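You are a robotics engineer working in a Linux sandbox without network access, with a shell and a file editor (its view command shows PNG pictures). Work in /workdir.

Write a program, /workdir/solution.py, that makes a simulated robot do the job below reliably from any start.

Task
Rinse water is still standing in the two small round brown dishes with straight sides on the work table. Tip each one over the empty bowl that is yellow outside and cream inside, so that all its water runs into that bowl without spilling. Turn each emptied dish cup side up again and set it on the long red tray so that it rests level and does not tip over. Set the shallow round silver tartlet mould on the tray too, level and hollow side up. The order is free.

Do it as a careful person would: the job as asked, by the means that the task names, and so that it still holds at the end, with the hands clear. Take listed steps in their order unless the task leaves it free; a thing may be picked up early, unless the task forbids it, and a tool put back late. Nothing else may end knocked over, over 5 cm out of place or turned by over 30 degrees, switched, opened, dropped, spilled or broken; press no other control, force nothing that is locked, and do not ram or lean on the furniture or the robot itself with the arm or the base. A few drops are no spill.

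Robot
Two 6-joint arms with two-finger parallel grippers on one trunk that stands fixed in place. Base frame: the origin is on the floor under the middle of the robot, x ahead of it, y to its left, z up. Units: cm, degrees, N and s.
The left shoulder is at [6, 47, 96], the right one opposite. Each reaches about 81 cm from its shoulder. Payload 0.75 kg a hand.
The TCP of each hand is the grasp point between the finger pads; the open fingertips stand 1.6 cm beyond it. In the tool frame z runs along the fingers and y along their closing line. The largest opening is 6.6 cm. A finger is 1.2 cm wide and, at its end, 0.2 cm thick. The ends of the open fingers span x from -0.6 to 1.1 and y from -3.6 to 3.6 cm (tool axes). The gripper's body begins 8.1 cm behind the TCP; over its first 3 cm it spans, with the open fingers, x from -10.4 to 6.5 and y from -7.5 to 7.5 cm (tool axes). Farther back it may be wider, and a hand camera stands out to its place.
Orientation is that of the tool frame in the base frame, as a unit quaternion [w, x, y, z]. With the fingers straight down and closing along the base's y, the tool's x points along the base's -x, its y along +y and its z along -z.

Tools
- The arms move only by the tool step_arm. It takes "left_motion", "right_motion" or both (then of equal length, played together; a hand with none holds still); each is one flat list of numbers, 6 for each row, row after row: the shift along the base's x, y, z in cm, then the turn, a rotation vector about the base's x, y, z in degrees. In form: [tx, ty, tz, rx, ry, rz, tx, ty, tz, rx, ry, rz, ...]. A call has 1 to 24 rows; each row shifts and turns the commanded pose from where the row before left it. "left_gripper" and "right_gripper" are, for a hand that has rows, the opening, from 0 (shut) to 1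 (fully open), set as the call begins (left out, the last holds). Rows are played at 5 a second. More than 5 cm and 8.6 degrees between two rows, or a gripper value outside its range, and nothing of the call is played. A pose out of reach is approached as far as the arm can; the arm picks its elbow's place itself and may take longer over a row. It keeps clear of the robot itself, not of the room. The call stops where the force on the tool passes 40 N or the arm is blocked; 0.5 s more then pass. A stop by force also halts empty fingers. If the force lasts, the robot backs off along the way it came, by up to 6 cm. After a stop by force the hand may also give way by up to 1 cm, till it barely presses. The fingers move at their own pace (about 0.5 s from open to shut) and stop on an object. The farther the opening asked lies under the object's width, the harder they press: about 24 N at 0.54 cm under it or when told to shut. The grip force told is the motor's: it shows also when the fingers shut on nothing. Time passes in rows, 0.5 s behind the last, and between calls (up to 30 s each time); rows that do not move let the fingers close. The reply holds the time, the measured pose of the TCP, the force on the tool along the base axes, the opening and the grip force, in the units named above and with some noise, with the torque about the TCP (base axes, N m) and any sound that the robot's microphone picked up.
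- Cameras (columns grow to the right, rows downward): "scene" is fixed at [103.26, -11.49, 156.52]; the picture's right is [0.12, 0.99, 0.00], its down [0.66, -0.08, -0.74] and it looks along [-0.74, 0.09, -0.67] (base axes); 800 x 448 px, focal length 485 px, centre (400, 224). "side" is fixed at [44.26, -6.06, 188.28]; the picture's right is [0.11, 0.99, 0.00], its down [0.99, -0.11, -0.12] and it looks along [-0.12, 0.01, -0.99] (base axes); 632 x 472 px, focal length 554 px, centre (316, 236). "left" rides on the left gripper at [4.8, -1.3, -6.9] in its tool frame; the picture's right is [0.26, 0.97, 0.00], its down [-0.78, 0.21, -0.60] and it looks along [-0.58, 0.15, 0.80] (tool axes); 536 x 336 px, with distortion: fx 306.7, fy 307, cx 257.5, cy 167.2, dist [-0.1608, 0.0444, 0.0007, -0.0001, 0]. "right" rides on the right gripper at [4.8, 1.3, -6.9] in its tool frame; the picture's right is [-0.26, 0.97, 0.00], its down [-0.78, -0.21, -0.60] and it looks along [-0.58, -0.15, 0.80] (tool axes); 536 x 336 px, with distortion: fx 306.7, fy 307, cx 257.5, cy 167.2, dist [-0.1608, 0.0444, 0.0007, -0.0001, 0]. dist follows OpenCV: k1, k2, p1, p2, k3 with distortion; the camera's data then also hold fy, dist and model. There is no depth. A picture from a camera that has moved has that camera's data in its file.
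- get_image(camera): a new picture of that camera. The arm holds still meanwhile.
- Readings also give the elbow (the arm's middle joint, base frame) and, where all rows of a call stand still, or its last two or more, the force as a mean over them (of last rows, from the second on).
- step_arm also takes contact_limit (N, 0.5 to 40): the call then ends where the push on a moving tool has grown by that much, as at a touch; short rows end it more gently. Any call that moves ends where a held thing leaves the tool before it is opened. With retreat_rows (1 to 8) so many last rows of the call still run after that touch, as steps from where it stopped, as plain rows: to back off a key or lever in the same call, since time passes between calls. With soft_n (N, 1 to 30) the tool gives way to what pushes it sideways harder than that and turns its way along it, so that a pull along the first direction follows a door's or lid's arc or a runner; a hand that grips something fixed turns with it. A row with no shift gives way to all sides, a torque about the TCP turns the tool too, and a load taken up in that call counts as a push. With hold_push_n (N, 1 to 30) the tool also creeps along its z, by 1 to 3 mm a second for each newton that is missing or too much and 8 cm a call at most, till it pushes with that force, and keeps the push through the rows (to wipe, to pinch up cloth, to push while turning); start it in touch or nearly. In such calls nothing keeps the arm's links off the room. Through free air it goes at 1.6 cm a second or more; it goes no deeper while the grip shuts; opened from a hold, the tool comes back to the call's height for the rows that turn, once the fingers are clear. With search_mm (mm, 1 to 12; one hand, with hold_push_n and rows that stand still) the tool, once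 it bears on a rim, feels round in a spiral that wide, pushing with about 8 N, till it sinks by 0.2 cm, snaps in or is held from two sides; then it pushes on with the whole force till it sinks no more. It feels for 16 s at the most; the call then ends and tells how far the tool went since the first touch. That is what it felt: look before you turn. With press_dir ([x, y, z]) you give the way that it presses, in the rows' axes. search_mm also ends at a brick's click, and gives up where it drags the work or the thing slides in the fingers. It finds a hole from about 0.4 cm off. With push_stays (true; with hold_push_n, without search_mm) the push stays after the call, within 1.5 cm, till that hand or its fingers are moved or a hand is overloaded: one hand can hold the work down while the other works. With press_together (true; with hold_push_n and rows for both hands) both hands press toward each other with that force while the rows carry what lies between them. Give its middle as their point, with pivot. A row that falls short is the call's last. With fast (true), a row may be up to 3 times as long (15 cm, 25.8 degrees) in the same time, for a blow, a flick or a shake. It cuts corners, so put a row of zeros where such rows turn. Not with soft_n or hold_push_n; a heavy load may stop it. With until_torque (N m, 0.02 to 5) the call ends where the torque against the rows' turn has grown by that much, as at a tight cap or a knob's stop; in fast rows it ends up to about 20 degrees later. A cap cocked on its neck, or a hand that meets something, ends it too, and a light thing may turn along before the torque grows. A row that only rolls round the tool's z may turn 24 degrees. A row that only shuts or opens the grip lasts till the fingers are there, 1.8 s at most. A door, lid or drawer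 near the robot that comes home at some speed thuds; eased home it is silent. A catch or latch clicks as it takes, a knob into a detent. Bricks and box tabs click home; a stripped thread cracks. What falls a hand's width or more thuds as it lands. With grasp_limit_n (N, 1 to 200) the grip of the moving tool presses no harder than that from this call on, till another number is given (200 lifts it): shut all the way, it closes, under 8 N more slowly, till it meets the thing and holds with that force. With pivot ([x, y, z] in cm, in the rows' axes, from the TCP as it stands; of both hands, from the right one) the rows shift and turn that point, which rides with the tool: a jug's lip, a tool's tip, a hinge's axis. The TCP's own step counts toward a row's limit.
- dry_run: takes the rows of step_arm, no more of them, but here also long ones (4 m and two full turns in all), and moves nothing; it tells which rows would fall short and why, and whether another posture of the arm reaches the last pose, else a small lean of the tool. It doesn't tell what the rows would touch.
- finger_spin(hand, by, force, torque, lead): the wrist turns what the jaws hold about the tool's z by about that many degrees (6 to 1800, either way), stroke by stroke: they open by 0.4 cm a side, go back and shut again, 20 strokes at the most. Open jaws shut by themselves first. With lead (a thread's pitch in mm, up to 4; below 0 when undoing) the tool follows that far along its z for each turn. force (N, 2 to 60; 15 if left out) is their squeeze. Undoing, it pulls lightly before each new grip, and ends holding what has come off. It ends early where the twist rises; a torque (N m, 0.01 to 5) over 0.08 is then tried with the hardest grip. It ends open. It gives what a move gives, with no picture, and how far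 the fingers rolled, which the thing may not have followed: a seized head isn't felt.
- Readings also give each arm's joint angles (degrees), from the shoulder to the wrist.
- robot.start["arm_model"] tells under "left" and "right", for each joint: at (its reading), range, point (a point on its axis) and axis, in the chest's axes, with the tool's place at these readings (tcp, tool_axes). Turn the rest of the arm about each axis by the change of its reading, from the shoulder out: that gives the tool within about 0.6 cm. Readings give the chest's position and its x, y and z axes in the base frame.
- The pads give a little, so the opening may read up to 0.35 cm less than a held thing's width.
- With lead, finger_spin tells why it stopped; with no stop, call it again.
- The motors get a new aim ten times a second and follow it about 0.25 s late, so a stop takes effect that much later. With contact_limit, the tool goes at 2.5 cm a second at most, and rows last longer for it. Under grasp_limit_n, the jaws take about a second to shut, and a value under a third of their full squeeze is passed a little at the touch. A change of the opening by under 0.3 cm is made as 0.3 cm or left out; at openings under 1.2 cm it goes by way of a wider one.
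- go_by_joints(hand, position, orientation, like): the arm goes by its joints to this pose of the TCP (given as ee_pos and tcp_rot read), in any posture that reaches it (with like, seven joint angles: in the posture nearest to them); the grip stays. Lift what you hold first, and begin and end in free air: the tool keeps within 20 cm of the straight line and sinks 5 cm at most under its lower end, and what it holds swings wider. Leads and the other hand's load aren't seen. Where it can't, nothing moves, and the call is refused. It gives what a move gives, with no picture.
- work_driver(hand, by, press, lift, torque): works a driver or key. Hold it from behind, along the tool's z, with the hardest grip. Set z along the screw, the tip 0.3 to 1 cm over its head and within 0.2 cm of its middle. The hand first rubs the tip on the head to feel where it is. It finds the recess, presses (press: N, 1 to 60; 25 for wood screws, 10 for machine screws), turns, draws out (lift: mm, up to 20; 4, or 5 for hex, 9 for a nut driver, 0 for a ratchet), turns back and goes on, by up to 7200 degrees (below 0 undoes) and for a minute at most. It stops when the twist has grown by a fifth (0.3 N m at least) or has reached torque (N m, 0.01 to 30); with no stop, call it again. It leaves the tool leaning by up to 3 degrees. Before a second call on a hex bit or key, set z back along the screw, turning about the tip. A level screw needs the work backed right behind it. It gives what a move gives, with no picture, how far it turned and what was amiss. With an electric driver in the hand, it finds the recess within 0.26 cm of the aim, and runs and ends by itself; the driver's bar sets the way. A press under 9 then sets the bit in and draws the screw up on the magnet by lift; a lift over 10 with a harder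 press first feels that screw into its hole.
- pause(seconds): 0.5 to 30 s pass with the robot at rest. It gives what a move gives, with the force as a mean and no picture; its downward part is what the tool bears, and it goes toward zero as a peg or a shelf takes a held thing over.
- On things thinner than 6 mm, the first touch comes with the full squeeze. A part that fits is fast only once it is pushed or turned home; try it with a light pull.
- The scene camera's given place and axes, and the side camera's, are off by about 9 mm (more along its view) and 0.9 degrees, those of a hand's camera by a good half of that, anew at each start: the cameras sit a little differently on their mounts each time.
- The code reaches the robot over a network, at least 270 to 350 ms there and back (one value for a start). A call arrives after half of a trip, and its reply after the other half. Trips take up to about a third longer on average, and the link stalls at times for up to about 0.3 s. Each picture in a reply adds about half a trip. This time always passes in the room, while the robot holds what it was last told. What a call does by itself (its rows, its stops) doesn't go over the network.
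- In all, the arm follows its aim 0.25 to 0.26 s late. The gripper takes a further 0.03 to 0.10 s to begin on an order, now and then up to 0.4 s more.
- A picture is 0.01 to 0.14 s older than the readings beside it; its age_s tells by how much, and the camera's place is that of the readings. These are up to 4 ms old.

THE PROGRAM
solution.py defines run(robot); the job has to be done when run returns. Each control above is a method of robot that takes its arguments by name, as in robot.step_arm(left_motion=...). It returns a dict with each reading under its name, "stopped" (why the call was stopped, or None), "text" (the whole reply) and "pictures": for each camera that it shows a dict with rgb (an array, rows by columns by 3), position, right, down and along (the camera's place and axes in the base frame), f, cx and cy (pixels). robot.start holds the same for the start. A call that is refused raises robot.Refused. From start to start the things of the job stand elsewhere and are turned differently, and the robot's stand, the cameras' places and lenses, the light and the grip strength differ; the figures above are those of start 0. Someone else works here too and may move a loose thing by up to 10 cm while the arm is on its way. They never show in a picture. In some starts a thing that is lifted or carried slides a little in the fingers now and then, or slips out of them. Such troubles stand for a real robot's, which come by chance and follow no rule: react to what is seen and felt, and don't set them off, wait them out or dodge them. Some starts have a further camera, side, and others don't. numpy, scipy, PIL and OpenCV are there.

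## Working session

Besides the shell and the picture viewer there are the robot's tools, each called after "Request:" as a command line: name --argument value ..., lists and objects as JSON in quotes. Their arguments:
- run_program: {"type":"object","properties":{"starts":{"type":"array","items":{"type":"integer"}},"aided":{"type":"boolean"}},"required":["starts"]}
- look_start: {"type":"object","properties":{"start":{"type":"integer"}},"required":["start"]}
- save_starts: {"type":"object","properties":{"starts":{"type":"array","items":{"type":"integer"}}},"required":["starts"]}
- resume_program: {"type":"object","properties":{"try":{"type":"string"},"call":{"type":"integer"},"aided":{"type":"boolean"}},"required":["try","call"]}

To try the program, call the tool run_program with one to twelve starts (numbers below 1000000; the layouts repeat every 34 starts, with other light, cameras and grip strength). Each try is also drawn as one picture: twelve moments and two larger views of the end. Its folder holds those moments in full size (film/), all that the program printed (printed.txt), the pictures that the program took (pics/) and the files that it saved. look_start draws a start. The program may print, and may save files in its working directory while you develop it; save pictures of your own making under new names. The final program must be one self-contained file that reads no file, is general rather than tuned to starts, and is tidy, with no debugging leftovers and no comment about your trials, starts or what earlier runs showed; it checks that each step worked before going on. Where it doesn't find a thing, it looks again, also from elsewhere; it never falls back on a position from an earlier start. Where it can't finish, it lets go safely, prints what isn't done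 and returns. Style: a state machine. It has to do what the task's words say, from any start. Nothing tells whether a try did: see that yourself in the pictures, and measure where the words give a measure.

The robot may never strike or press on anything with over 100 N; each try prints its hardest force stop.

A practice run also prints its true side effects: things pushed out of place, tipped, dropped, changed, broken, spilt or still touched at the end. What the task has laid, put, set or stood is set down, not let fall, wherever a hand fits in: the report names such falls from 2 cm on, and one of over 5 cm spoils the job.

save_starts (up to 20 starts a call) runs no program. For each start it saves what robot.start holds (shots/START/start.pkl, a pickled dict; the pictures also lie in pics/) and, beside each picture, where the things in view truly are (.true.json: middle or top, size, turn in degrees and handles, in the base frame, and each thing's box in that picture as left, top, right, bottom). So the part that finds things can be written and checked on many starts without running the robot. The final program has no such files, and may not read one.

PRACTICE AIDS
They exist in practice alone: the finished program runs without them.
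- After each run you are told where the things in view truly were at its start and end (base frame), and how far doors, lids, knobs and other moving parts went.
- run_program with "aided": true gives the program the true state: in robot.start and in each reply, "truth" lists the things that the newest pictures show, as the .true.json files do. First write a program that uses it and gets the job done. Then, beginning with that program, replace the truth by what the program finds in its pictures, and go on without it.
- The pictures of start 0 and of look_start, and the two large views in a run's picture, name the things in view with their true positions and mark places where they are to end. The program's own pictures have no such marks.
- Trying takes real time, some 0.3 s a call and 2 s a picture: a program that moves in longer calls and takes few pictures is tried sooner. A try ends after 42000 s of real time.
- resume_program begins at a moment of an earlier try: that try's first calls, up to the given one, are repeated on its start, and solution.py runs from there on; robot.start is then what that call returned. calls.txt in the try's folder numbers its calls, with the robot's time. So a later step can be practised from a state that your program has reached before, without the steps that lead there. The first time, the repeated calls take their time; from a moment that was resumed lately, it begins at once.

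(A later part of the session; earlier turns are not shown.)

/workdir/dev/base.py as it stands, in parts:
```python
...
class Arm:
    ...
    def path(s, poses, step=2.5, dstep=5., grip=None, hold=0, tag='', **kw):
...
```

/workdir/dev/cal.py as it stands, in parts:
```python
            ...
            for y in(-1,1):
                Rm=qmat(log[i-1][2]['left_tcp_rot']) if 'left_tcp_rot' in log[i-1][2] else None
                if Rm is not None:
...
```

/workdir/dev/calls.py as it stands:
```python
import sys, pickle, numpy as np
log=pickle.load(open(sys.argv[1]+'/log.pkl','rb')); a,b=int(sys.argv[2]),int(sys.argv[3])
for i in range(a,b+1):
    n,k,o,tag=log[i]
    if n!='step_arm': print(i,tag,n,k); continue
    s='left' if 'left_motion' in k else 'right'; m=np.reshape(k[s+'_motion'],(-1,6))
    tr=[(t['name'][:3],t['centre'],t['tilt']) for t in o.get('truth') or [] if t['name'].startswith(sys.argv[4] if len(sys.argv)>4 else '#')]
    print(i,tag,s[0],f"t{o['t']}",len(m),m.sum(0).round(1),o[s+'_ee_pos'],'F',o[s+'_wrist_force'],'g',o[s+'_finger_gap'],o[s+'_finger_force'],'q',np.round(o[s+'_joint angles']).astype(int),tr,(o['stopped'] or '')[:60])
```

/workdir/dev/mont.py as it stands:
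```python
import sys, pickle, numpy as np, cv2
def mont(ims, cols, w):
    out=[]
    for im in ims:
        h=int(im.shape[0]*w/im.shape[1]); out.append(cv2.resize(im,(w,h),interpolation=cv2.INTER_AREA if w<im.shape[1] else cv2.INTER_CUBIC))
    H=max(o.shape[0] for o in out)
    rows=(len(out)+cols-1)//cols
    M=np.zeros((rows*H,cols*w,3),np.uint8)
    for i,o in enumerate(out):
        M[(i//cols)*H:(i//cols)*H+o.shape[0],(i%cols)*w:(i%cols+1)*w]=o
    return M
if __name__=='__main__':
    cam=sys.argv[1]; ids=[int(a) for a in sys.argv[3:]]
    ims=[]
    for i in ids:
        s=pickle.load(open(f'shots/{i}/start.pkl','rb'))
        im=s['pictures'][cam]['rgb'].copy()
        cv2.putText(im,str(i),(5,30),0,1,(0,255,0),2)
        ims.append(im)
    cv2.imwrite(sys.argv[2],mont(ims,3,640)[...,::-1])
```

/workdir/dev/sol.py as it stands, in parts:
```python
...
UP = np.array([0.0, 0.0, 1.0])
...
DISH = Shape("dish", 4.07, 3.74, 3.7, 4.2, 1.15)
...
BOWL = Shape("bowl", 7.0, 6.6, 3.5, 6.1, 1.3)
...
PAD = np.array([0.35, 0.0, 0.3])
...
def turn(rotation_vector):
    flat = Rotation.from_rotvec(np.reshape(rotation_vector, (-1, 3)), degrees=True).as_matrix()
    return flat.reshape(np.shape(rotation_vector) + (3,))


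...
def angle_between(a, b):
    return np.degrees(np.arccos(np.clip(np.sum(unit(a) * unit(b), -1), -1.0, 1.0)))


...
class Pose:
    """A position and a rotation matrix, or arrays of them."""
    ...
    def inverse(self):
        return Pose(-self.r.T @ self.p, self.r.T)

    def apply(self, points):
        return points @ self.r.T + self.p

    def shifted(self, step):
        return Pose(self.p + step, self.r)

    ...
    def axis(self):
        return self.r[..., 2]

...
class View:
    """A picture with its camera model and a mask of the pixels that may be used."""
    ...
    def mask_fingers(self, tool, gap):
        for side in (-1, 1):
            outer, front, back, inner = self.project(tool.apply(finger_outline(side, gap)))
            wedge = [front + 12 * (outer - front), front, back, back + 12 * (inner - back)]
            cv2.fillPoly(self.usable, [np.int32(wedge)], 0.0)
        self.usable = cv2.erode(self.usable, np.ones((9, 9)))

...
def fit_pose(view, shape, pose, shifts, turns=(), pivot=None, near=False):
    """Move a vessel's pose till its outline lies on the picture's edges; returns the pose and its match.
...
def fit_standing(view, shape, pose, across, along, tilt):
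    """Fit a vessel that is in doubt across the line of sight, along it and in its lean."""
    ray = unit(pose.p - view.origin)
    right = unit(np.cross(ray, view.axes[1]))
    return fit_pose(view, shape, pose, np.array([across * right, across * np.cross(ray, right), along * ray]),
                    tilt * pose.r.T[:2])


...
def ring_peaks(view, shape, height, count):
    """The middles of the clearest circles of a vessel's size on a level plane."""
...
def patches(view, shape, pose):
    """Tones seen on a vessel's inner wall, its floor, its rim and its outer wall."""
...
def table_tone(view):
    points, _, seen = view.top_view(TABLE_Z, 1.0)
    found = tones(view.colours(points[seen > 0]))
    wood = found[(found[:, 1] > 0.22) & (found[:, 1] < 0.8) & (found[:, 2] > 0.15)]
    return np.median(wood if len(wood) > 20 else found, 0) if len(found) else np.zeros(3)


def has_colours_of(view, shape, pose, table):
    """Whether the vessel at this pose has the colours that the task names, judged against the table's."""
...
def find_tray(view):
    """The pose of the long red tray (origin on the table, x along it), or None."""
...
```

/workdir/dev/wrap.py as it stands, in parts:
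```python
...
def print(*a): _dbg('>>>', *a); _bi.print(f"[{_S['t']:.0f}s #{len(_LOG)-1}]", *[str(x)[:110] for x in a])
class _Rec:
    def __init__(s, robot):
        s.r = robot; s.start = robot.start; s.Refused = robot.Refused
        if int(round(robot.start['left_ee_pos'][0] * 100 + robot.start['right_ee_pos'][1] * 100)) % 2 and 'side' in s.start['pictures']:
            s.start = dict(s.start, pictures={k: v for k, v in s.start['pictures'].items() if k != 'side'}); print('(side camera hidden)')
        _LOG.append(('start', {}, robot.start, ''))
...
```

View /workdir/view/f.jpg

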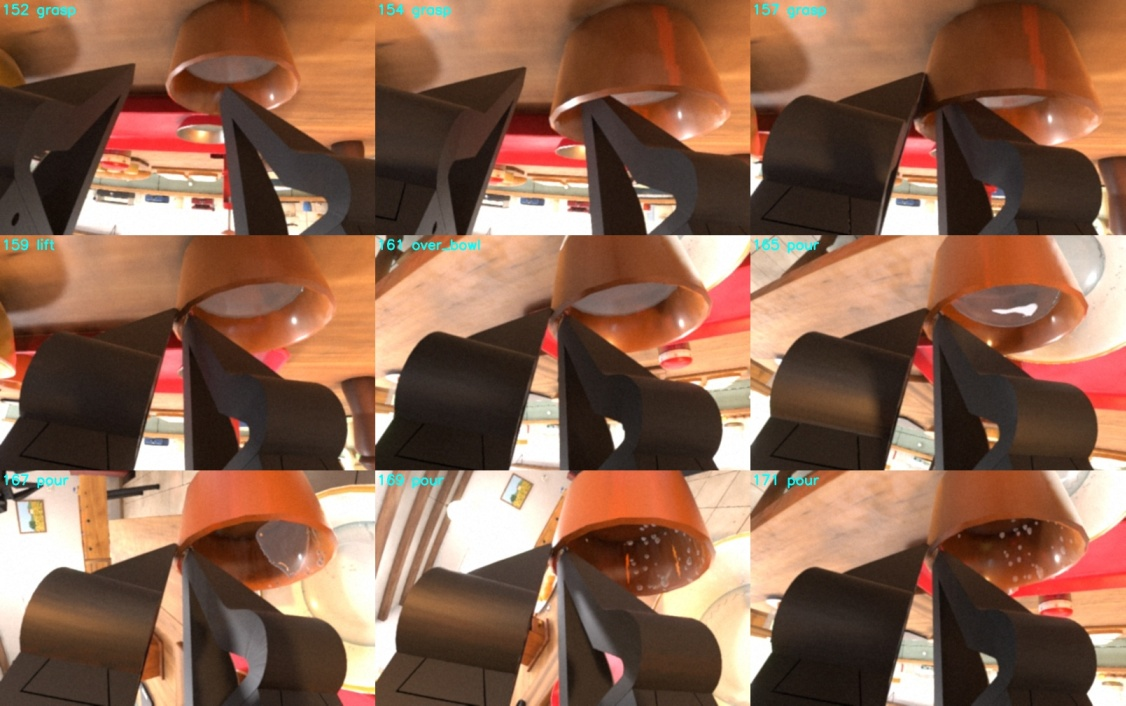

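```bash
cd /workdir; export OMP_NUM_THREADS=1 OPENBLAS_NUM_THREADS=1; for s in 12 15 27; do grep -B4 "has left its place" runs/010_start$s/debug.txt | grep -v nudge| cut -c1-170; done; echo; python dev/calls.py runs/010_start7 57 72 ram | grep -v get_image | cut -c1-300; grep -A12 "sight_bowl" runs/010_start7/debug.txt | head -8 | cut -c1-170; echo; grep -B12 -A22 "met the dish" runs/010_start24/debug.txt | grep -v "near': False"| cut -c1-170 | head -24
```

```text
    measure #5 mould m 1.34 [48.  31.4 81.7] moved [ 0.7 -0.2 -0.2] tilt 0.7 skew [-0.5  1.1 -0.5] mount [ 0.54 -0.03 -0.65] 0.69 err [ 0.  -0.4 -0.2]
[9s #8] line_up
    fit_standing #9 m 0.61 d(tool) [0.69 0.04 0.84] dtilt 0.3 tilt 0 gap 3.18 err [-7.7  1.2 -1. ] true [55.4, 29.5, 81.0] 0
>>> line_up: the mould has left its place
    measure #5 mould m 1.72 [49.5 32.6 81.9] moved [-0.7 -0.2 -0. ] tilt 0.5 skew [ 0.9 -0.1 -0. ] mount [-0.48  0.07  0.73] 0.71 err [ 0.1 -0.  -0.1]
[10s #8] line_up
    fit_standing #9 m 0.53 d(tool) [-0.06 -0.64  0.02] dtilt 0.4 tilt 0 gap 3.2 err [-8.   0.9 -0.4] true [57.0, 31.5, 81.0] 0
>>> line_up: the mould has left its place
    measure #4 mould m 1.30 [44.5 32.5 81.4] moved [-1.3 -0.2 -0.5] tilt 1.2 skew [ 1.1  1.7 -0.8] mount [ 0.65 -0.19 -0.78] 0.70 err [-0.3 -0.2 -0.6]
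[8s #6] line_up
    fit_standing #7 m 0.56 d(tool) [ 0.52 -0.33  0.07] dtilt 1.3 tilt 1 gap 3.21 err [-9.  -3.6 -0.5] true [53.3, 35.5, 81.0] 0
>>> line_up: the mould has left its place

57 lift l t90.7 7 [ 0.  0.  4.  0. -0.  0.] [40.33, 14.81, 85.3] F [0.8, 1.9, -12.0] g 0.8 33.2 q [ 52  20   0 111 -42  31  62] [('ram', [41.4, 18.2, 84.2], 2), ('ram', [41.7, -37.5, 82.1], 0)] 
59 over_bowl l t95.9 18 [ -5.8 -24.7   4.3   0.   -1.1 -26.3] [35.02, -10.01, 90.64] F [-9.5, 25.6, -2.6] g 0.8 32.9 q [ 68  43   0  60 -22  49  30] [('ram', [37.5, -7.5, 89.5], 1), ('ram', [41.7, -37.5, 82.1], 0)] 
63 pour l t100.2 6 [  0.1   0.1   1.2 -10.8  13.7   0.5] [35.04, -10.1, 90.15] F [13.4, -25.8, -0.7] g 0.8 33.1 q [63 42  0 63  0 44 20] [('ram', [37.1, -7.8, 88.0], 16), ('ram', [41.7, -37.5, 82.1], 0)] 
65 pour l t106.5 24 [  2.9   2.4   3.5 -32.7  38.6  -1.5] [38.08, -7.86, 95.72] F [3.8, -4.5, 2.1] g 0.78 33.4 q [ 46  40   0  71  74  52 -23] [('ram', [38.0, -7.5, 92.0], 67), ('ram', [41.7, -37.5, 82.1], 0)] 
67 pour l t113.0 24 [  4.2   3.5   1.5 -24.9  33.2  -0.1] [41.97, -4.48, 96.98] F [-15.4, 10.6, 4.1] g 0.76 32.6 q [ 38  52   0  70 108  76 -24] [('ram', [39.9, -5.6, 94.0], 108), ('ram', [41.7, -37.5, 82.1], 0)] 
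68 pour l t117.8 20 [ -7.   -5.9  -6.1  70.7 -84.3  -0. ] [35.09, -10.14, 90.93] F [-9.9, 26.6, -3.8] g 0.76 32.8 q [ 68  45   0  56 -21  53  29] [('ram', [37.5, -7.6, 89.8], 1), ('ram', [41.7, -37.5, 82.1], 0)] 
70 over_tray l t122.2 13 [ 20.5  15.6  -4.5  -0.2  -0.1 -11.9] [55.1, 5.46, 86.46] F [-19.3, 14.4, -0.4] g 0.76 32.6 q [ 39  45   0  64   8  40 -25] [('ram', [58.0, 7.4, 85.4], 1), ('ram', [41.7, -37.5, 82.1], 0)] 
[63s #44] sight_bowl
    measure #45 bowl m 2.32 [41.4 -5.4 85.2] moved [-0.1 -1.9 -0.9] tilt 0.4 skew [ 0.8  1.9 -0.9] mount [ 0.16  0.11 -0.76] 0.66 err [ 0.4 -0.4 -1. ]
[71s #48] approach
    measure #49 dish m 1.87 [41.7 18.2 84.1] moved [-0.2  0.5 -0.1] tilt 0.5 skew [ 1.4  1.5 -1.3] mount [ 0.16  0.11 -0.76] 0.66 wet True err [ 0.1 -0.3 -0.1]
[76s #52] line_up
    fit_standing #53 m 2.06 d(tool) [-0.02  0.13 -0.16] dtilt 0.5 tilt 0 gap 4.2 err [ 0.1 -0.2  0.1] true [41.6, 18.5, 82.1] 0
[83s #54] grasp
      nudge [ 2.61 -1.17 -3.51] -> z 83.33 lag [-0.6   0.62  0.2 ] Fz 5.3

    measure #87 dish m 2.46 [ 54.1 -10.8  84.6] moved [-0.  -0.1 -0. ] tilt 0.1 skew [-1.1  1.6  0.4] mount [ 0.82 -0.05 -0.11] 0.73 wet False err [ 0.  0. -0.]
[146s #88] survey
    [('dish', [49.2, -34.2], 'wet'), ('dish', [54.1, -10.8], 'placed'), ('mould', [53.8, 15.0], 'placed'), ('bowl', [35.5, -5.1], '')] [53.8 -0.9]
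[146s #90] plan
    right dish grip y [ 1.    0.   -0.07] z [-0.06 -0.53 -0.85]
[146s #90] approach
    measure #91 dish m 2.05 [ 48.4 -34.1  84. ] moved [-0.8  0.1 -0.2] tilt 0.4 skew [-1.2  0.9  0.5] mount [ 0.82 -0.05 -0.11] 0.73 wet True err [-0.2 -0.3 -0.2]
[154s #94] line_up
    fit_standing #95 m 2.22 d(tool) [-0.17 -0.01 -0.  ] dtilt 0.6 tilt 1 gap 4.19 err [-0.1 -0.2 -0.1] true [48.6, -33.8, 82.1] 0
[161s #96] grasp
      nudge [ 1.88  2.22 -3.78] -> z 84.40 lag [-0.02 -0.37  1.61] Fz 19.3
      nudge [-1.62 -2.6   7.79] -> z 89.74 lag [-0.48 -0.07 -0.84] Fz -8.7
>>> grasp: a finger has met the dish's rim
[166s #98] recover
[170s #99] survey
    [('dish', [48.4, -34.1], 'wet'), ('dish', [54.1, -10.8], 'placed'), ('mould', [53.8, 15.0], 'placed'), ('bowl', [35.5, -5.1], '')] [53.3 -1. ]
[170s #101] plan
    right dish grip y [-1.    0.    0.07] z [-0.06  0.53 -0.85]
[170s #101] approach
    measure #102 dish m 2.20 [ 49.2 -33.2  84. ] moved [ 0.8  0.9 -0. ] tilt 0.1 skew [-1.3  1.1  0.5] mount [ 0.82 -0.05 -0.11] 0.73 wet True err [-0.2 -0.3 -0.2]
[177s #105] line_up
    fit_standing #106 m 2.42 d(tool) [-0.1   0.04 -0.11] dtilt 0.1 tilt 0 gap 4.19 err [-0.2 -0.2 -0. ] true [49.4, -32.9, 82.1] 0
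[184s #107] grasp
      nudge [ 2.32  2.01 -3.61] -> z 83.14 lag [-0.8  -0.36  0.18] Fz 4.9
```

```bash
cd /workdir; cat dev/logview.py; python dev/logview.py runs/010_start7 scene,side view/f.jpg 56 75; ls runs/010_start7/film
```

```text
import sys, pickle, numpy as np, cv2
sys.path.insert(0,'dev')
from mont import mont
log=pickle.load(open(sys.argv[1]+'/log.pkl','rb')); cam=sys.argv[2]
ims=[]
for i,(n,k,o,tag) in enumerate(log):
    if n=='get_image' and k['camera'] in cam.split(','):
        im=o['pictures'][k['camera']]['rgb'].copy(); cv2.putText(im,f'{i} {tag}',(5,25),0,0.8,(0,255,0),2); ims.append(im)
a,b=(int(sys.argv[4]),int(sys.argv[5])) if len(sys.argv)>4 else (0,99)
print(len(ims))
cv2.imwrite(sys.argv[3],mont(ims[a:b],4,480)[...,::-1])
30
00_0s.png
01_19s.png
02_39s.png
03_56s.png
04_73s.png
05_91s.png
06_113s.png
07_140s.png
08_169s.png
09_191s.png
10_230s.png
11_253s.pngTraceback (most recent call last):
  File "/workdir/dev/logview.py", line 11, in <module>
    cv2.imwrite(sys.argv[3],mont(ims[a:b],4,480)[...,::-1])
                            ~~~~^^^^^^^^^^^^^^^^
  File "/workdir/dev/mont.py", line 6, in mont
    H=max(o.shape[0] for o in out)
ValueError: max() iterable argument is empty
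```

```bash
cd /workdir; export OMP_NUM_THREADS=1 OPENBLAS_NUM_THREADS=1
cat > dev/extract.py <<'EOF'
# slim copies of the logs (no pictures) with the commanded pose
import sys, pickle, os, numpy as np
from scipy.spatial.transform import Rotation as R
for run in sys.argv[1:]:
    if os.path.exists(run+'/slim.pkl'): continue
    log=pickle.load(open(run+'/log.pkl','rb')); out=[]; cmd={}
    for i,(n,k,o,tag) in enumerate(log):
        o={a:b for a,b in o.items() if a!='pictures'}
        if i==0: cmd={s:np.array(o[s+'_ee_pos']) for s in('left','right')}
        if n=='step_arm':
            s='left' if 'left_motion' in k else 'right'; m=np.reshape(k[s+'_motion'],(-1,6)); cmd[s]=cmd[s]+m[:,:3].sum(0)
            if o['stopped'] or 'out of reach' in o['text']: cmd[s]=np.array(o[s+'_ee_pos'])
            o['side']=s; o['rows']=m; o['cmd']=cmd[s]
        if n=='go_by_joints': cmd[k['hand']]=np.array(o[k['hand']+'_ee_pos'])
        out.append((n,k,o,tag))
    pickle.dump(out,open(run+'/slim.pkl','wb'))
EOF
python dev/extract.py runs/010_start*
cat > /tmp/l.py <<'EOF'
import glob,pickle,numpy as np, cv2
from collections import defaultdict
D=defaultdict(list)
for run in sorted(glob.glob('runs/010_start*')):
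    log=pickle.load(open(run+'/slim.pkl','rb')); prev=None;k=0
    for i,(n,kw,o,tag) in enumerate(log):
        if n!='step_arm': continue
        s=o['side']; p=np.array(o[s+'_ee_pos']); lag=p-o['cmd']; sh=np.array([6,47 if s=='left' else -47,96])
        k=k+1 if tag==prev else 0; prev=tag
        if tag in('pour','over_bowl','over_tray','lift','line_up','approach','sight_bowl'):
            D[tag+(str(min(k,3)) if tag=='pour' else '')].append((np.linalg.norm((p-sh)[:2]),lag[2],np.linalg.norm(lag[:2])))
for t,v in D.items():
    v=np.array(v); line=f'{t:11}'
    for a,b in((0,45),(45,55),(55,62),(62,80)):
        w=v[(v[:,0]>a)&(v[:,0]<=b)]
        line+=f' | {a}-{b}: n{len(w):2} '+(f'{w[:,1].min():+.1f} {w[:,1].mean():+.1f} {w[:,1].max():+.1f} xy{w[:,2].max():.1f}' if len(w) else ' '*20)
    print(line)
EOF
python /tmp/l.py; grep -h "measure.*bowl" runs/010*/debug.txt | sed 's/.*err//' | tr '\n' ' '; echo; grep -h "measure.*dish.*True" runs/010*/debug.txt | sed 's/.*err//' | tr '\n' ' '
```

```text
approach    | 0-45: n39 -0.4 +0.3 +1.1 xy1.1 | 45-55: n 5 -0.1 +0.1 +0.7 xy0.9 | 55-62: n 5 -0.2 -0.1 +0.0 xy1.0 | 62-80: n 0                     
line_up     | 0-45: n45 -0.8 +0.4 +0.9 xy1.0 | 45-55: n 6 -0.0 +0.2 +0.4 xy0.9 | 55-62: n 6 -0.4 -0.2 +0.2 xy0.9 | 62-80: n 3 -0.3 -0.2 -0.1 xy0.8
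lift        | 0-45: n26 -1.6 -1.0 -0.4 xy1.4 | 45-55: n 7 -1.9 -1.7 -1.5 xy1.1 | 55-62: n 2 -3.1 -3.1 -3.0 xy1.2 | 62-80: n 5 -3.3 -3.1 -2.8 xy1.3
over_tray   | 0-45: n 0                      | 45-55: n15 -0.2 -0.0 +0.4 xy1.0 | 55-62: n17 -3.1 -0.7 -0.0 xy1.3 | 62-80: n10 -0.7 -0.5 -0.3 xy1.2
sight_bowl  | 0-45: n19 -1.0 -0.0 +0.4 xy0.9 | 45-55: n 2 -1.0 -1.0 -0.9 xy0.4 | 55-62: n 0                      | 62-80: n 0                     
over_bowl   | 0-45: n 3 -1.0 -0.4 +0.0 xy0.8 | 45-55: n12 -1.9 -0.6 +0.1 xy1.0 | 55-62: n 8 -0.6 -0.3 -0.1 xy0.8 | 62-80: n 2 -0.8 -0.7 -0.6 xy0.8
pour0       | 0-45: n 1 -0.7 -0.7 -0.7 xy0.7 | 45-55: n13 -1.8 -0.7 +0.0 xy0.9 | 55-62: n 8 -2.6 -2.0 -0.8 xy0.8 | 62-80: n 2 -3.1 -2.8 -2.4 xy0.7
pour1       | 0-45: n 1 +0.1 +0.1 +0.1 xy0.6 | 45-55: n13 -0.4 -0.1 +0.1 xy0.9 | 55-62: n 8 -1.8 -0.6 +0.2 xy0.7 | 62-80: n 2 -0.3 -0.3 -0.3 xy0.4
pour2       | 0-45: n 0                      | 45-55: n14 -0.3 -0.1 +0.2 xy0.9 | 55-62: n 9 -0.7 -0.3 +0.1 xy0.7 | 62-80: n 1 -0.5 -0.5 -0.5 xy0.5
pour3       | 0-45: n 1 -0.9 -0.9 -0.9 xy0.6 | 45-55: n17 -1.6 -0.9 +0.1 xy0.6 | 55-62: n11 -0.9 -0.4 +0.0 xy0.8 | 62-80: n 2 -0.6 -0.6 -0.5 xy0.6
 [-0.4  0.2 -0.3]  [-0.2 -0.1  0. ]  [ 0.3 -0.5 -0.3]  [-1.3  0.2 -0.5]  [-0.1  0.3  0. ]  [ 0.2 -0.4 -0.1]  [ 0.2  1.  -1.5]  [-0.9  1.4  0.2]  [ 0.4  0.4 -0.4]  [ 0.5 -1.4 -0.6]  [-0.4 -0.7  0.5]  [ 1.1 -1.7 -0.2]  [-0.2 -0.  -0.1]  [ 0.8 -0.8 -0.3]  [-0.2  0.7  0.9]  [ 0.4 -0.4 -1. ]  [-1.3  0.9  0.2]  [ 0.   0.2 -0.4]  [ 0.4 -1.  -0.2] 
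 [-0.   0.   0.3]  [-0.2 -0.1  0.1]  [ 0.2 -0.2 -0. ]  [ 0.1 -0.3 -0.2]  [-0.7 -0.2  0.1]  [-0.8  0.6 -0.1]  [-0.1  0.3 -0.1]  [-0.2 -0.3 -0.2]  [-0.2 -0.3 -0.2]  [-0.1  0.3  0.2]  [0.1 1.9 0.5]  [ 0.5  0.4 -0. ]  [ 0.8 -0.3  0.6]  [-0.5 -1.4  0.1]  [-0.3 -1.7 -0.4]  [-0.3 -0.3 -0. ]  [-0.3 -0.4 -0.2]  [ 0.4 -0.7  0.1]  [-0.6  0.9  0.7]  [-0.8  1.1  0.3]  [ 0.1 -0.3 -0.1]  [-0.9  0.6 -0.3]  [-0.6  0.2 -0.3]  [0.4 0.  0.2]  [-0.2 -0.7 -0.3] 
```

```bash
cd /workdir; export OMP_NUM_THREADS=1 OPENBLAS_NUM_THREADS=1
cat > dev/evaltray.py <<'EOF'
import sys, pickle, numpy as np
sys.path.insert(0,'dev')
from sol import *
for run in sys.argv[1:]:
    log=pickle.load(open(run+'/log.pkl','rb')); base={}; line=run[-7:]; tr=None
    for i,(n,k,o,tag) in enumerate(log):
        for t in o.get('truth') or []:
            if t['name']=='serving tray': tr=np.array(t['centre'])
        if n=='get_image' and k['camera'] in('scene','side'):
            c=k['camera']; p=find_tray(View(o['pictures'][c]))
            if p is None: line+=f' #{i}{c[:2]}:None'; continue
            e=(p.p-tr)[:2]; base.setdefault(c,e); d=e-base[c]
            if np.linalg.norm(d)>0.6: line+=f' #{i}{c[:2]}:{tag[:6]}{d.round(1)}'
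    print(line,flush=True)
EOF
(python dev/evaltray.py runs/010_start{4,5,6,7,8,12} > /tmp/a & python dev/evaltray.py runs/010_start{15,19,24,27,31,33} >/tmp/b; wait); cat /tmp/a /tmp/b
cat > dev/pics.py <<'EOF'
import sys,pickle,cv2,numpy as np
sys.path.insert(0,'dev')
from mont import mont
ims=[]
for spec in sys.argv[2:]:
    run,calls=spec.split(':'); log=pickle.load(open('runs/'+run+'/log.pkl','rb'))
    for i in map(int,calls.split(',')):
        n,k,o,tag=log[i]
        if n!='get_image': continue
        im=np.ascontiguousarray(o['pictures'][k['camera']]['rgb'][...,:3]); cv2.putText(im,f'{run[4:]} {i} {tag}',(5,22),0,.7,(0,255,255),2); ims.append(im)
cv2.imwrite(sys.argv[1],mont(ims,3,500)[...,::-1])
EOF
python dev/pics.py view/f.jpg 010_start5:122,123,124,125,126,127,128 010_start31:46,47,48,49
```

```text
_start4
_start5 #124sc:over_t[ 5.9 -0.9] #133sc:over_t[ 3.2 -0.6]
_start6
_start7 #43sc:survey[-0.  -1.2] #47sc:sight_[-0.  -1.2] #51sc:approa[-0.  -1.2] #62sc:over_b[-0.  -1.2] #73sc:over_t[ 0.1 -1.2] #93sc:sight_[ 0.  -1.2] #97sc:approa[ 0.1 -1.2] #110sc:over_b[ 0.1 -1.2] #122sc:over_t[ 0.1 -1.2] #141sc:survey[-0.  -1.2] #144sc:survey[-0.  -1.2]
_start8
start12 #13sc:survey[-0.  -1.1] #57sc:sight_[-0.  -1.1] #61sc:approa[-0.  -1.1] #72sc:over_b[-0.  -1.2] #83sc:over_t[-0.  -1.2] #98sc:survey[-0.  -1.2] #103sc:sight_[-0.  -1.1] #107sc:approa[-0.  -1.1] #118sc:over_b[-0.  -1.1] #129sc:over_t[-0.  -1.1] #144sc:survey[-0.  -1.1] #147sc:survey[-0.  -1.1]
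start15
start19
start24 #47sc:sight_[0.1 1.5] #73sc:over_t[0.3 1.5] #89sc:survey[0.2 1.5] #93sc:approa[0.1 1.5] #104sc:approa[0.1 1.5] #115sc:over_b[0.2 1.5] #144sc:survey[0.1 1.5] #147sc:survey[0.2 1.5]
start27
start31
start33
```

View /workdir/view/f.jpg

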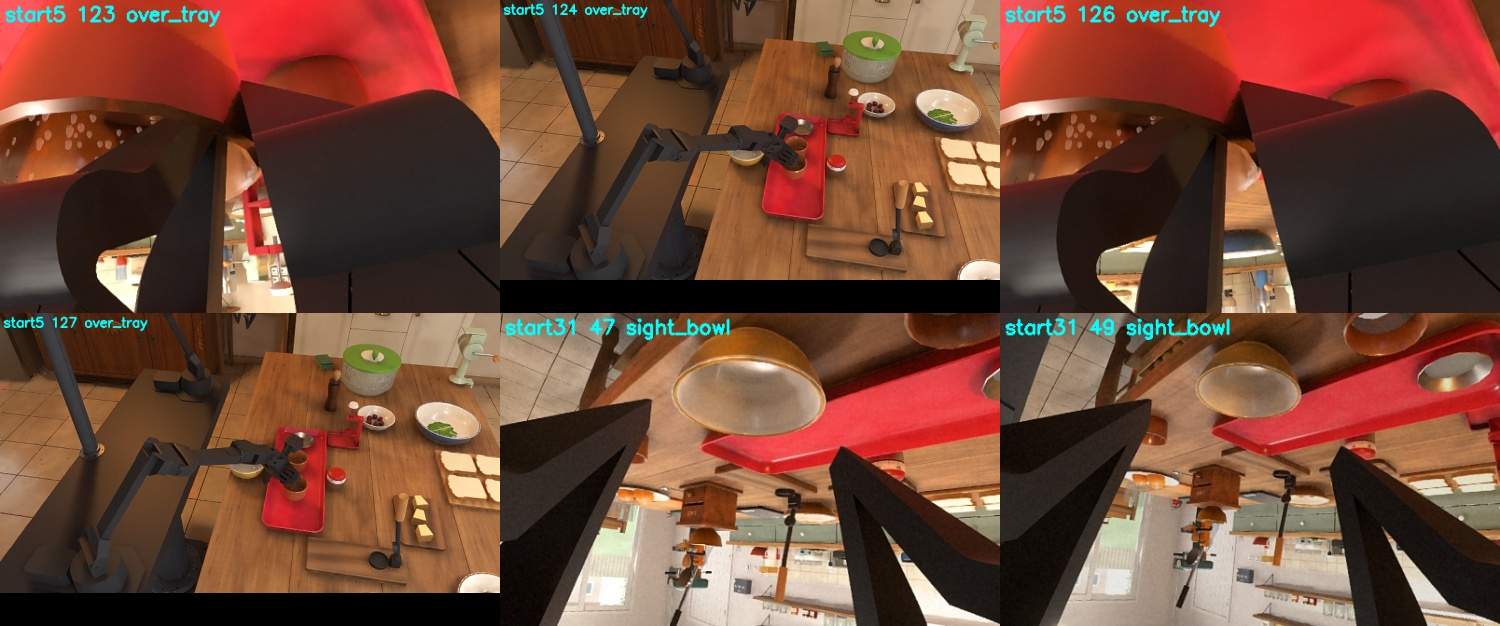

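```bash
cd /workdir; export OMP_NUM_THREADS=1 OPENBLAS_NUM_THREADS=1
cat > /tmp/b.py <<'EOF'
import sys, pickle, numpy as np
sys.path.insert(0,'dev')
from sol import *
log=pickle.load(open('runs/010_start31/log.pkl','rb'))
for i in (47,49):
    o=log[i-1][2]; w,x,y,z=o['left_tcp_rot']; rd=Pose(np.array(o['left_ee_pos']),Rotation.from_quat([x,y,z,w]).as_matrix())
    for skew in ([3.7,1.4,-.3],[0,0,0]):
        tool=Pose(rd.p,rd.r@turn(np.array(skew,float))); v=View(log[i][2]['pictures']['left'],rd.r@[.28,-.12,.16]); c=tool@rd.inverse(); v.origin,v.axes=c.apply(v.origin),v.axes@c.r.T; v.mask_fingers(tool,6.6)
        table=table_tone(v); print(i,skew,table.round(2))
        for m in ring_peaks(v,BOWL,86.1,5):
            pose,mt=fit_standing(v,BOWL,Pose(m),.6,1.3,3.5)
            seen={n:t-table for n,t in patches(v,BOWL,pose).items()}; ins=np.vstack([seen['wall'],seen['floor']])
            print('  ',m,pose.p.round(1),round(pose.tilt,1),round(mt,2),has_colours_of(v,BOWL,pose,table),np.median(ins,0).round(2),np.median(seen['outer'],0).round(2) if len(seen['outer']) else '')
EOF
python /tmp/b.py
```

```text
47 [3.7, 1.4, -0.3] [4.81 0.37 0.38]
   [37.   4.  86.1] [38.5  2.9 84.3] 6.0 1.83 False [ 0.08 -0.11 -0.11] [-0.77  0.22  0.67]
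   [36.5  6.  86.1] [38.5  2.9 84.3] 6.0 1.83 False [ 0.08 -0.11 -0.1 ] [-0.78  0.22  0.67]
   [ 51.5  -13.75  86.1 ] [ 50.9 -13.3  86.4] 0.3 1.0 False [-0.69  0.2   0.07] [ 0.12 -0.05 -0.1 ]
   [61.  15.5 86.1] [62.6 15.4 85.7] 4.5 1.61 False [ 0.15 -0.    0.01] [-0.55  1.34 -0.34]
   [ 44.75 -28.25  86.1 ] [ 46.1 -31.2  85.6] 3.1 2.24 False [ 0.38 -0.07  0.04] [ 0.26 -0.08 -0.08]
47 [0, 0, 0] [4.85 0.36 0.36]
   [38.25  4.25 86.1 ] [39.2  3.4 84.9] 9.1 1.87 False [ 0.05 -0.09 -0.08] [-0.96  0.2   0.58]
   [38.5   5.75 86.1 ] [39.6  3.5 84.8] 6.6 1.75 False [ 0.04 -0.09 -0.08] 
   [50.25 12.   86.1 ] [49.8 12.2 86.4] 2.1 1.29 False [-0.16  0.85 -0.42] [-1.73  0.72  0.25]
   [ 72.5  -23.75  86.1 ] [ 75.5 -26.3  85. ] 1.7 1.5 False [ 0.19 -0.25 -0.26] [ 0.2  -0.07 -0.03]
   [ 49.   -31.75  86.1 ] [ 50.4 -34.7  85.3] 5.7 2.28 False [ 0.33 -0.06  0.06] [ 0.19 -0.06 -0.06]
49 [3.7, 1.4, -0.3] [4.73 0.37 0.38]
   [35.5   7.25 86.1 ] [36.1  5.4 85. ] 5.0 1.57 False [-0.26 -0.01  0.08] [-1.25  0.22  0.41]
   [ 46.5  -33.75  86.1 ] [ 46.3 -32.9  86.7] 6.0 2.05 False [ 0.28 -0.06  0.06] [ 0.16 -0.07 -0.07]
   [ 68.  -21.5  86.1] [ 70.4 -23.5  84.7] 4.9 1.77 False [ 0.04 -0.27 -0.31] [ 0.22 -0.07 -0.04]
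   [46.75 14.25 86.1 ] [46.1 14.4 86.9] 2.6 1.07 False [-0.14  0.86 -0.43] [-1.1   0.33  0.38]
   [48.5  20.75 86.1 ] [48.3 20.7 86.3] 2.9 1.09 False [-0.26  0.88 -0.42] [-0.51  0.43  0.16]
49 [0, 0, 0] [4.74 0.36 0.37]
   [38.25  6.75 86.1 ] [39.4  6.1 85.1] 4.0 1.47 False [-0.44  0.04  0.08] [-1.32  0.19  0.57]
   [ 47.5 -36.   86.1] [ 48.8 -38.3  85.2] 2.0 2.18 False [ 0.42 -0.08 -0.  ] [ 0.14 -0.05 -0.06]
   [39.5   4.25 86.1 ] [41.7  2.8 83.6] 4.7 2.35 True [ 0.17 -0.13 -0.13] [-0.81  0.21  0.88]
   [63.    3.75 86.1 ] [63.6  3.6 85.7] 1.1 1.38 False [-0.01  0.02  0.01] [-0.58  1.33 -0.39]
   [ 75.25 -24.75  86.1 ] [ 74.9 -24.1  86.6] 4.7 1.82 False [ 0.01 -0.26 -0.29] [ 0.22 -0.06 -0.02]
```

```bash
cd /workdir; export OMP_NUM_THREADS=1 OPENBLAS_NUM_THREADS=1
cat > /tmp/g.py <<'EOF'
import sys, pickle, glob, numpy as np
sys.path.insert(0,'dev')
from sol import *
for run in sorted(glob.glob('runs/010_start*')):
    fits=pickle.load(open(run+'/fits.pkl','rb')); last=-1; rows=[]
    def flush():
        if rows: print(run[-7:],head,'n',len(rows),'shift(out,along,up)',np.median(rows,0)[:3].round(2),'turn',np.median(rows,0)[3:5].round(1),'pad angle',np.median(rows,0)[5].round(1),'gap',gap)
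        rows.clear()
    for f in fits:
        if f['kind']!='fit_pinched' or f['shape']!='dish' or f['call']==last: continue
        last=f['call']; tool=Pose(*f['tool']); pose=Pose(*f['pose'])
        if f['state']=='grasp':
            flush(); nominal=tool.inverse()@Pose(*f['prior']); side=int(np.sign(nominal.r[1,0])); head=f"{f['side'][0]} side{side:+d} lean {angle_between(nominal.inverse().r[:,2],-UP):.0f}"
            continue
        gap=f['gap']
        d=nominal.inverse()@tool.inverse()@pose; z=nominal.inverse().r[:,2]; s=np.sign(z[1])
        if f['match']>1.6 and d.tilt<12: rows.append([d.p[0],s*d.p[1],d.p[2],np.degrees(d.axis[0]),s*np.degrees(d.axis[1]),s*np.degrees(np.arctan2(-d.p[1],3.78))])
    flush()
EOF
python /tmp/g.py
```

```text
start12 l side-1 lean 32 n 6 shift(out,along,up) [ 0.12 -0.01  0.19] turn [ 1.6 -4.9] pad angle 0.2 gap 0.66
start12 r side+1 lean 22 n 6 shift(out,along,up) [ 0.16 -0.18 -0.03] turn [-2.2 -2.6] pad angle 2.8 gap 0.45
start15 r side+1 lean 32 n 5 shift(out,along,up) [ 0.1   0.04 -0.24] turn [-0.8 -2.4] pad angle -0.6 gap 0.32
start19 r side+1 lean 32 n 4 shift(out,along,up) [ 0.5  -0.15  0.19] turn [ 3.2 -2.1] pad angle 2.3 gap 0.46
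start19 r side+1 lean 22 n 6 shift(out,along,up) [0.24 0.15 0.04] turn [ 0.9 -0.4] pad angle -2.3 gap 0.67
start24 r side+1 lean 22 n 6 shift(out,along,up) [0.33 0.29 0.23] turn [ 4.  -2.3] pad angle -4.3 gap 0.73
start24 r side-1 lean 32 n 4 shift(out,along,up) [ 0.16  0.33 -0.08] turn [ 0.2 -2. ] pad angle -4.9 gap 0.66
start27 r side+1 lean 32 n 6 shift(out,along,up) [-0.12 -0.01 -0.34] turn [-0.5 -6.2] pad angle 0.1 gap 0.34
start27 r side+1 lean 22 n 6 shift(out,along,up) [0.29 0.14 0.07] turn [ 1.2 -0.8] pad angle -2.1 gap 0.71
start31 l side+1 lean 32 n 2 shift(out,along,up) [ 0.12  0.4  -0.07] turn [-0.6 -3.7] pad angle -6.0 gap 0.41
start33 l side-1 lean 32 n 2 shift(out,along,up) [0.45 0.17 0.16] turn [ 3.  -0.4] pad angle -2.5 gap 0.64
start33 r side+1 lean 32 n 5 shift(out,along,up) [0.47 0.02 0.23] turn [ 4.1 -1.1] pad angle -0.3 gap 0.74
_start4 l side-1 lean 32 n 5 shift(out,along,up) [0.07 0.14 0.06] turn [0.1 0.3] pad angle -2.2 gap 0.8
_start5 l side-1 lean 22 n 1 shift(out,along,up) [-0.07  0.04 -0.23] turn [-3.3 -1.3] pad angle -0.7 gap 0.55
_start5 l side-1 lean 32 n 6 shift(out,along,up) [ 0.1   0.06 -0.04] turn [-0.2 -0. ] pad angle -0.9 gap 0.78
_start6 r side+1 lean 22 n 2 shift(out,along,up) [-0.03  0.34 -0.18] turn [0.6 1. ] pad angle -5.1 gap 0.35
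_start6 r side+1 lean 22 n 6 shift(out,along,up) [ 0.05 -0.1  -0.19] turn [-2.   0.6] pad angle 1.6 gap 0.3
_start7 l side-1 lean 32 n 5 shift(out,along,up) [ 0.3   0.25 -0.05] turn [-1.2 -0.5] pad angle -3.8 gap 0.76
_start7 r side-1 lean 32 n 1 shift(out,along,up) [ 0.13  0.54 -0.08] turn [ 1.  -6.9] pad angle -8.1 gap 0.56
_start8 r side+1 lean 22 n 6 shift(out,along,up) [0.2  0.37 0.13] turn [ 2. -2.] pad angle -5.6 gap 0.66
```

```bash
cd /workdir; export OMP_NUM_THREADS=1 OPENBLAS_NUM_THREADS=1
cat > dev/evalslide.py <<'EOF'
import sys, pickle, glob, numpy as np, time
sys.path.insert(0,'dev')
from sol import *
def profile(view,pose,tool,slides):
    out=[]
    outward,along,axis=pose.r.T
    for s in slides:
        p=pose.shifted(-s*axis)
        fit,m=fit_pose(view,DISH,p,np.array([0.2*axis,0.12*outward]),[2.5*along,4.0*axis,2.5*outward],tool.apply(PAD))
        out.append((m,(pose.p-fit.p)@axis,angle_between(fit.axis,axis)))
    return np.array(out)
for run in sys.argv[1:]:
    fits=pickle.load(open(run+'/fits.pkl','rb')); log=pickle.load(open(run+'/log.pkl','rb')); last=-1
    for f in fits:
        if f['kind'] not in('fit_pinched',) or f['shape']!='dish' or f['call']==last: continue
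        last=f['call']; tool=Pose(*f['tool'])
        if f['state']=='grasp': nominal=tool.inverse()@Pose(*f['prior'])
        if f['state'] not in('lift','over_bowl','over_tray'): continue
        v=View(log[last][2]['pictures'][f['side']]); v.origin,v.axes=f['origin'],f['axes']; v.mask_fingers(tool,f['gap'])
        t=time.time(); P=profile(v,tool@nominal,tool,(0,0.8,1.5,2.2))
        print(run[-7:],last,f"{f['state']:9}",' | '.join(f'{m:.2f} {s:+.1f} {a:2.0f}' for m,s,a in P),'<<<' if P[1:,0][P[1:,1]>0.8].max(initial=0)>P[0,0] else '',f'{time.time()-t:.1f}',flush=True)
EOF
(python dev/evalslide.py runs/010_start{4,5,6,7,8,12} > /tmp/a & python dev/evalslide.py runs/010_start{15,19,24,27,31,33} >/tmp/b; wait); cat /tmp/a /tmp/b | awk 'NR%3==1 || /<<</'; python dev/evalslide.py runs/009_start7
```

```text
_start4 48 lift      1.90 -0.1  1 | 0.54 +1.0  1 | 0.49 +1.1  4 | 0.59 +2.2  0  0.9
_start4 92 lift      1.59 +0.8  7 | 1.61 +0.8  7 | 0.77 +1.5  5 | 0.84 +2.6  6  0.8
_start5 53 lift      1.82 +0.2  4 | 1.51 +0.4  2 | 1.06 +0.6  5 | 0.73 +2.9  6  0.8
_start5 80 over_tray 1.61 +0.0  0 | 1.52 +0.3  4 | 1.27 +0.5  7 | 0.62 +2.5  2  0.9
_start5 123 over_tray 1.73 -0.1  4 | 1.53 +0.2  3 | 1.09 +0.6  3 | 0.68 +2.2  6  0.9
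_start5 132 over_tray 1.52 -0.1  6 | 1.44 +0.3  3 | 0.68 +2.1  3 | 0.76 +2.2  6  0.8
_start5 160 lift      0.83 +0.1  3 | 0.79 +1.5  6 | 0.82 +2.3  5 | 1.05 +2.7  1 <<< 0.8
_start6 56 lift      1.78 -0.2  3 | 1.66 -0.1  4 | 0.93 +2.4  6 | 0.97 +2.7  5  0.8
_start6 96 lift      2.06 +0.1  2 | 2.05 +0.2  2 | 1.06 +1.7  3 | 1.29 +3.0  5  0.8
_start7 58 lift      1.76 +0.0  1 | 1.68 +0.1  1 | 0.64 +2.6  7 | 0.67 +2.8  5  0.8
_start7 106 lift      1.31 -0.1  1 | 1.07 +0.8  6 | 0.61 +1.3  5 | 1.37 +2.9  4 <<< 0.8
_start8 80 lift      1.26 +0.4  3 | 1.23 +0.6  3 | 0.78 +1.9  3 | 1.73 +2.9  1 <<< 0.7
_start8 128 lift      1.52 +0.2  2 | 1.50 +0.4  4 | 1.11 +1.3  5 | 0.78 +1.7  3  0.8
_start8 166 over_bowl 2.04 -0.1  2 | 1.88 +0.1  3 | 0.71 +2.3  1 | 0.77 +2.4  2  0.7
start12 70 over_bowl 1.54 -0.0  5 | 1.49 -0.0  5 | 0.78 +1.1  6 | 0.85 +2.4  5  0.7
start12 116 over_bowl 2.37 +0.1  3 | 2.03 +0.3  2 | 1.44 +0.5  4 | 1.10 +3.1  6  0.7
start15 75 over_bowl 1.75 +0.3  6 | 1.79 +0.4  5 | 1.00 +2.6  5 | 1.10 +2.8  3  0.8
start15 119 over_bowl 1.37 -0.3  6 | 0.45 +0.7  0 | 0.92 +2.1  2 | 1.15 +2.6  7  0.8
start19 57 over_bowl 1.77 -0.2  3 | 1.40 -0.1  3 | 0.52 +1.8  5 | 0.71 +2.6  1  0.9
start19 97 over_bowl 1.77 -0.0  1 | 1.75 +0.0  2 | 0.41 +1.6  3 | 0.90 +2.7  5  1.0
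start24 60 over_bowl 2.24 -0.3  5 | 2.10 -0.2  5 | 0.52 +2.3  6 | 0.85 +2.5  3  0.8
start24 113 over_bowl 1.61 +0.1  2 | 1.60 +0.4  4 | 0.49 +1.8  1 | 1.07 +2.6  1  0.8
start27 62 over_bowl 2.21 +0.2  7 | 1.96 +0.3  4 | 0.83 +1.4  5 | 1.05 +2.8  4  0.9
start27 102 over_bowl 1.78 -0.0  2 | 1.65 +0.1  3 | 0.94 +2.6  6 | 1.29 +3.0  4  0.9
start31 64 lift      1.05 -0.4  6 | 0.31 +1.1  3 | 1.06 +1.9  5 | 1.09 +2.1  4 <<< 0.7
start31 66 over_bowl 1.66 -0.4  3 | 1.12 -0.3  7 | 0.59 +1.6  4 | 0.83 +2.2  5  0.8
start31 114 over_tray 1.67 +0.0  3 | 1.63 +0.2  4 | 1.23 +2.3  8 | 1.16 +2.4  5  0.6
start31 149 lift      1.09 -0.1  2 | 0.73 +0.9  9 | 1.21 +2.6  4 | 1.48 +2.8  8 <<< 0.6
start31 151 over_bowl 1.07 -0.0  1 | 1.05 +0.1  2 | 1.21 +2.5  4 | 1.38 +2.8  2 <<< 0.7
start31 161 over_tray 1.05 -0.0  3 | 1.03 +0.0  3 | 0.41 +1.8  1 | 1.49 +3.0  7 <<< 0.7
start33 65 over_tray 1.48 -0.1  1 | 1.41 +0.2  5 | 0.68 +1.7  1 | 0.85 +2.1  4  0.7
start33 109 over_tray 1.85 -0.2  5 | 1.58 -0.2  5 | 1.01 +2.2  3 | 1.09 +2.3  2  0.7
_start7 74 lift      1.15 -0.1  0 | 0.75 +1.1  1 | 0.86 +1.6  3 | 1.45 +2.8  5 <<< 0.8
_start7 77 over_bowl 1.19 -0.1  1 | 0.88 +1.1  5 | 0.76 +1.6  0 | 0.64 +1.8  4  0.7
_start7 118 lift      0.84 -0.3  2 | 0.68 +1.2  6 | 0.78 +1.6  2 | 0.76 +2.0  3  0.8
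_start7 120 over_tray 1.08 -0.2  3 | 1.00 +1.3  6 | 0.82 +1.8  1 | 0.80 +2.1  2  0.7
_start7 159 lift      0.61 -0.1  2 | 1.22 +1.6  4 | 1.81 +2.2  4 | 1.84 +2.3  4 <<< 0.9
_start7 161 over_bowl 1.24 -0.0  7 | 1.23 +1.6  4 | 1.91 +2.3  5 | 2.07 +2.4  4 <<< 0.8
_start7 173 over_tray 0.92 +0.1  1 | 1.03 +0.1  4 | 1.83 +2.5  7 | 1.74 +2.6  7 <<< 0.7
_start7 177 over_tray 1.40 +0.1  2 | 0.96 +0.9  8 | 1.32 +2.2  3 | 1.28 +2.4  1  0.8
```

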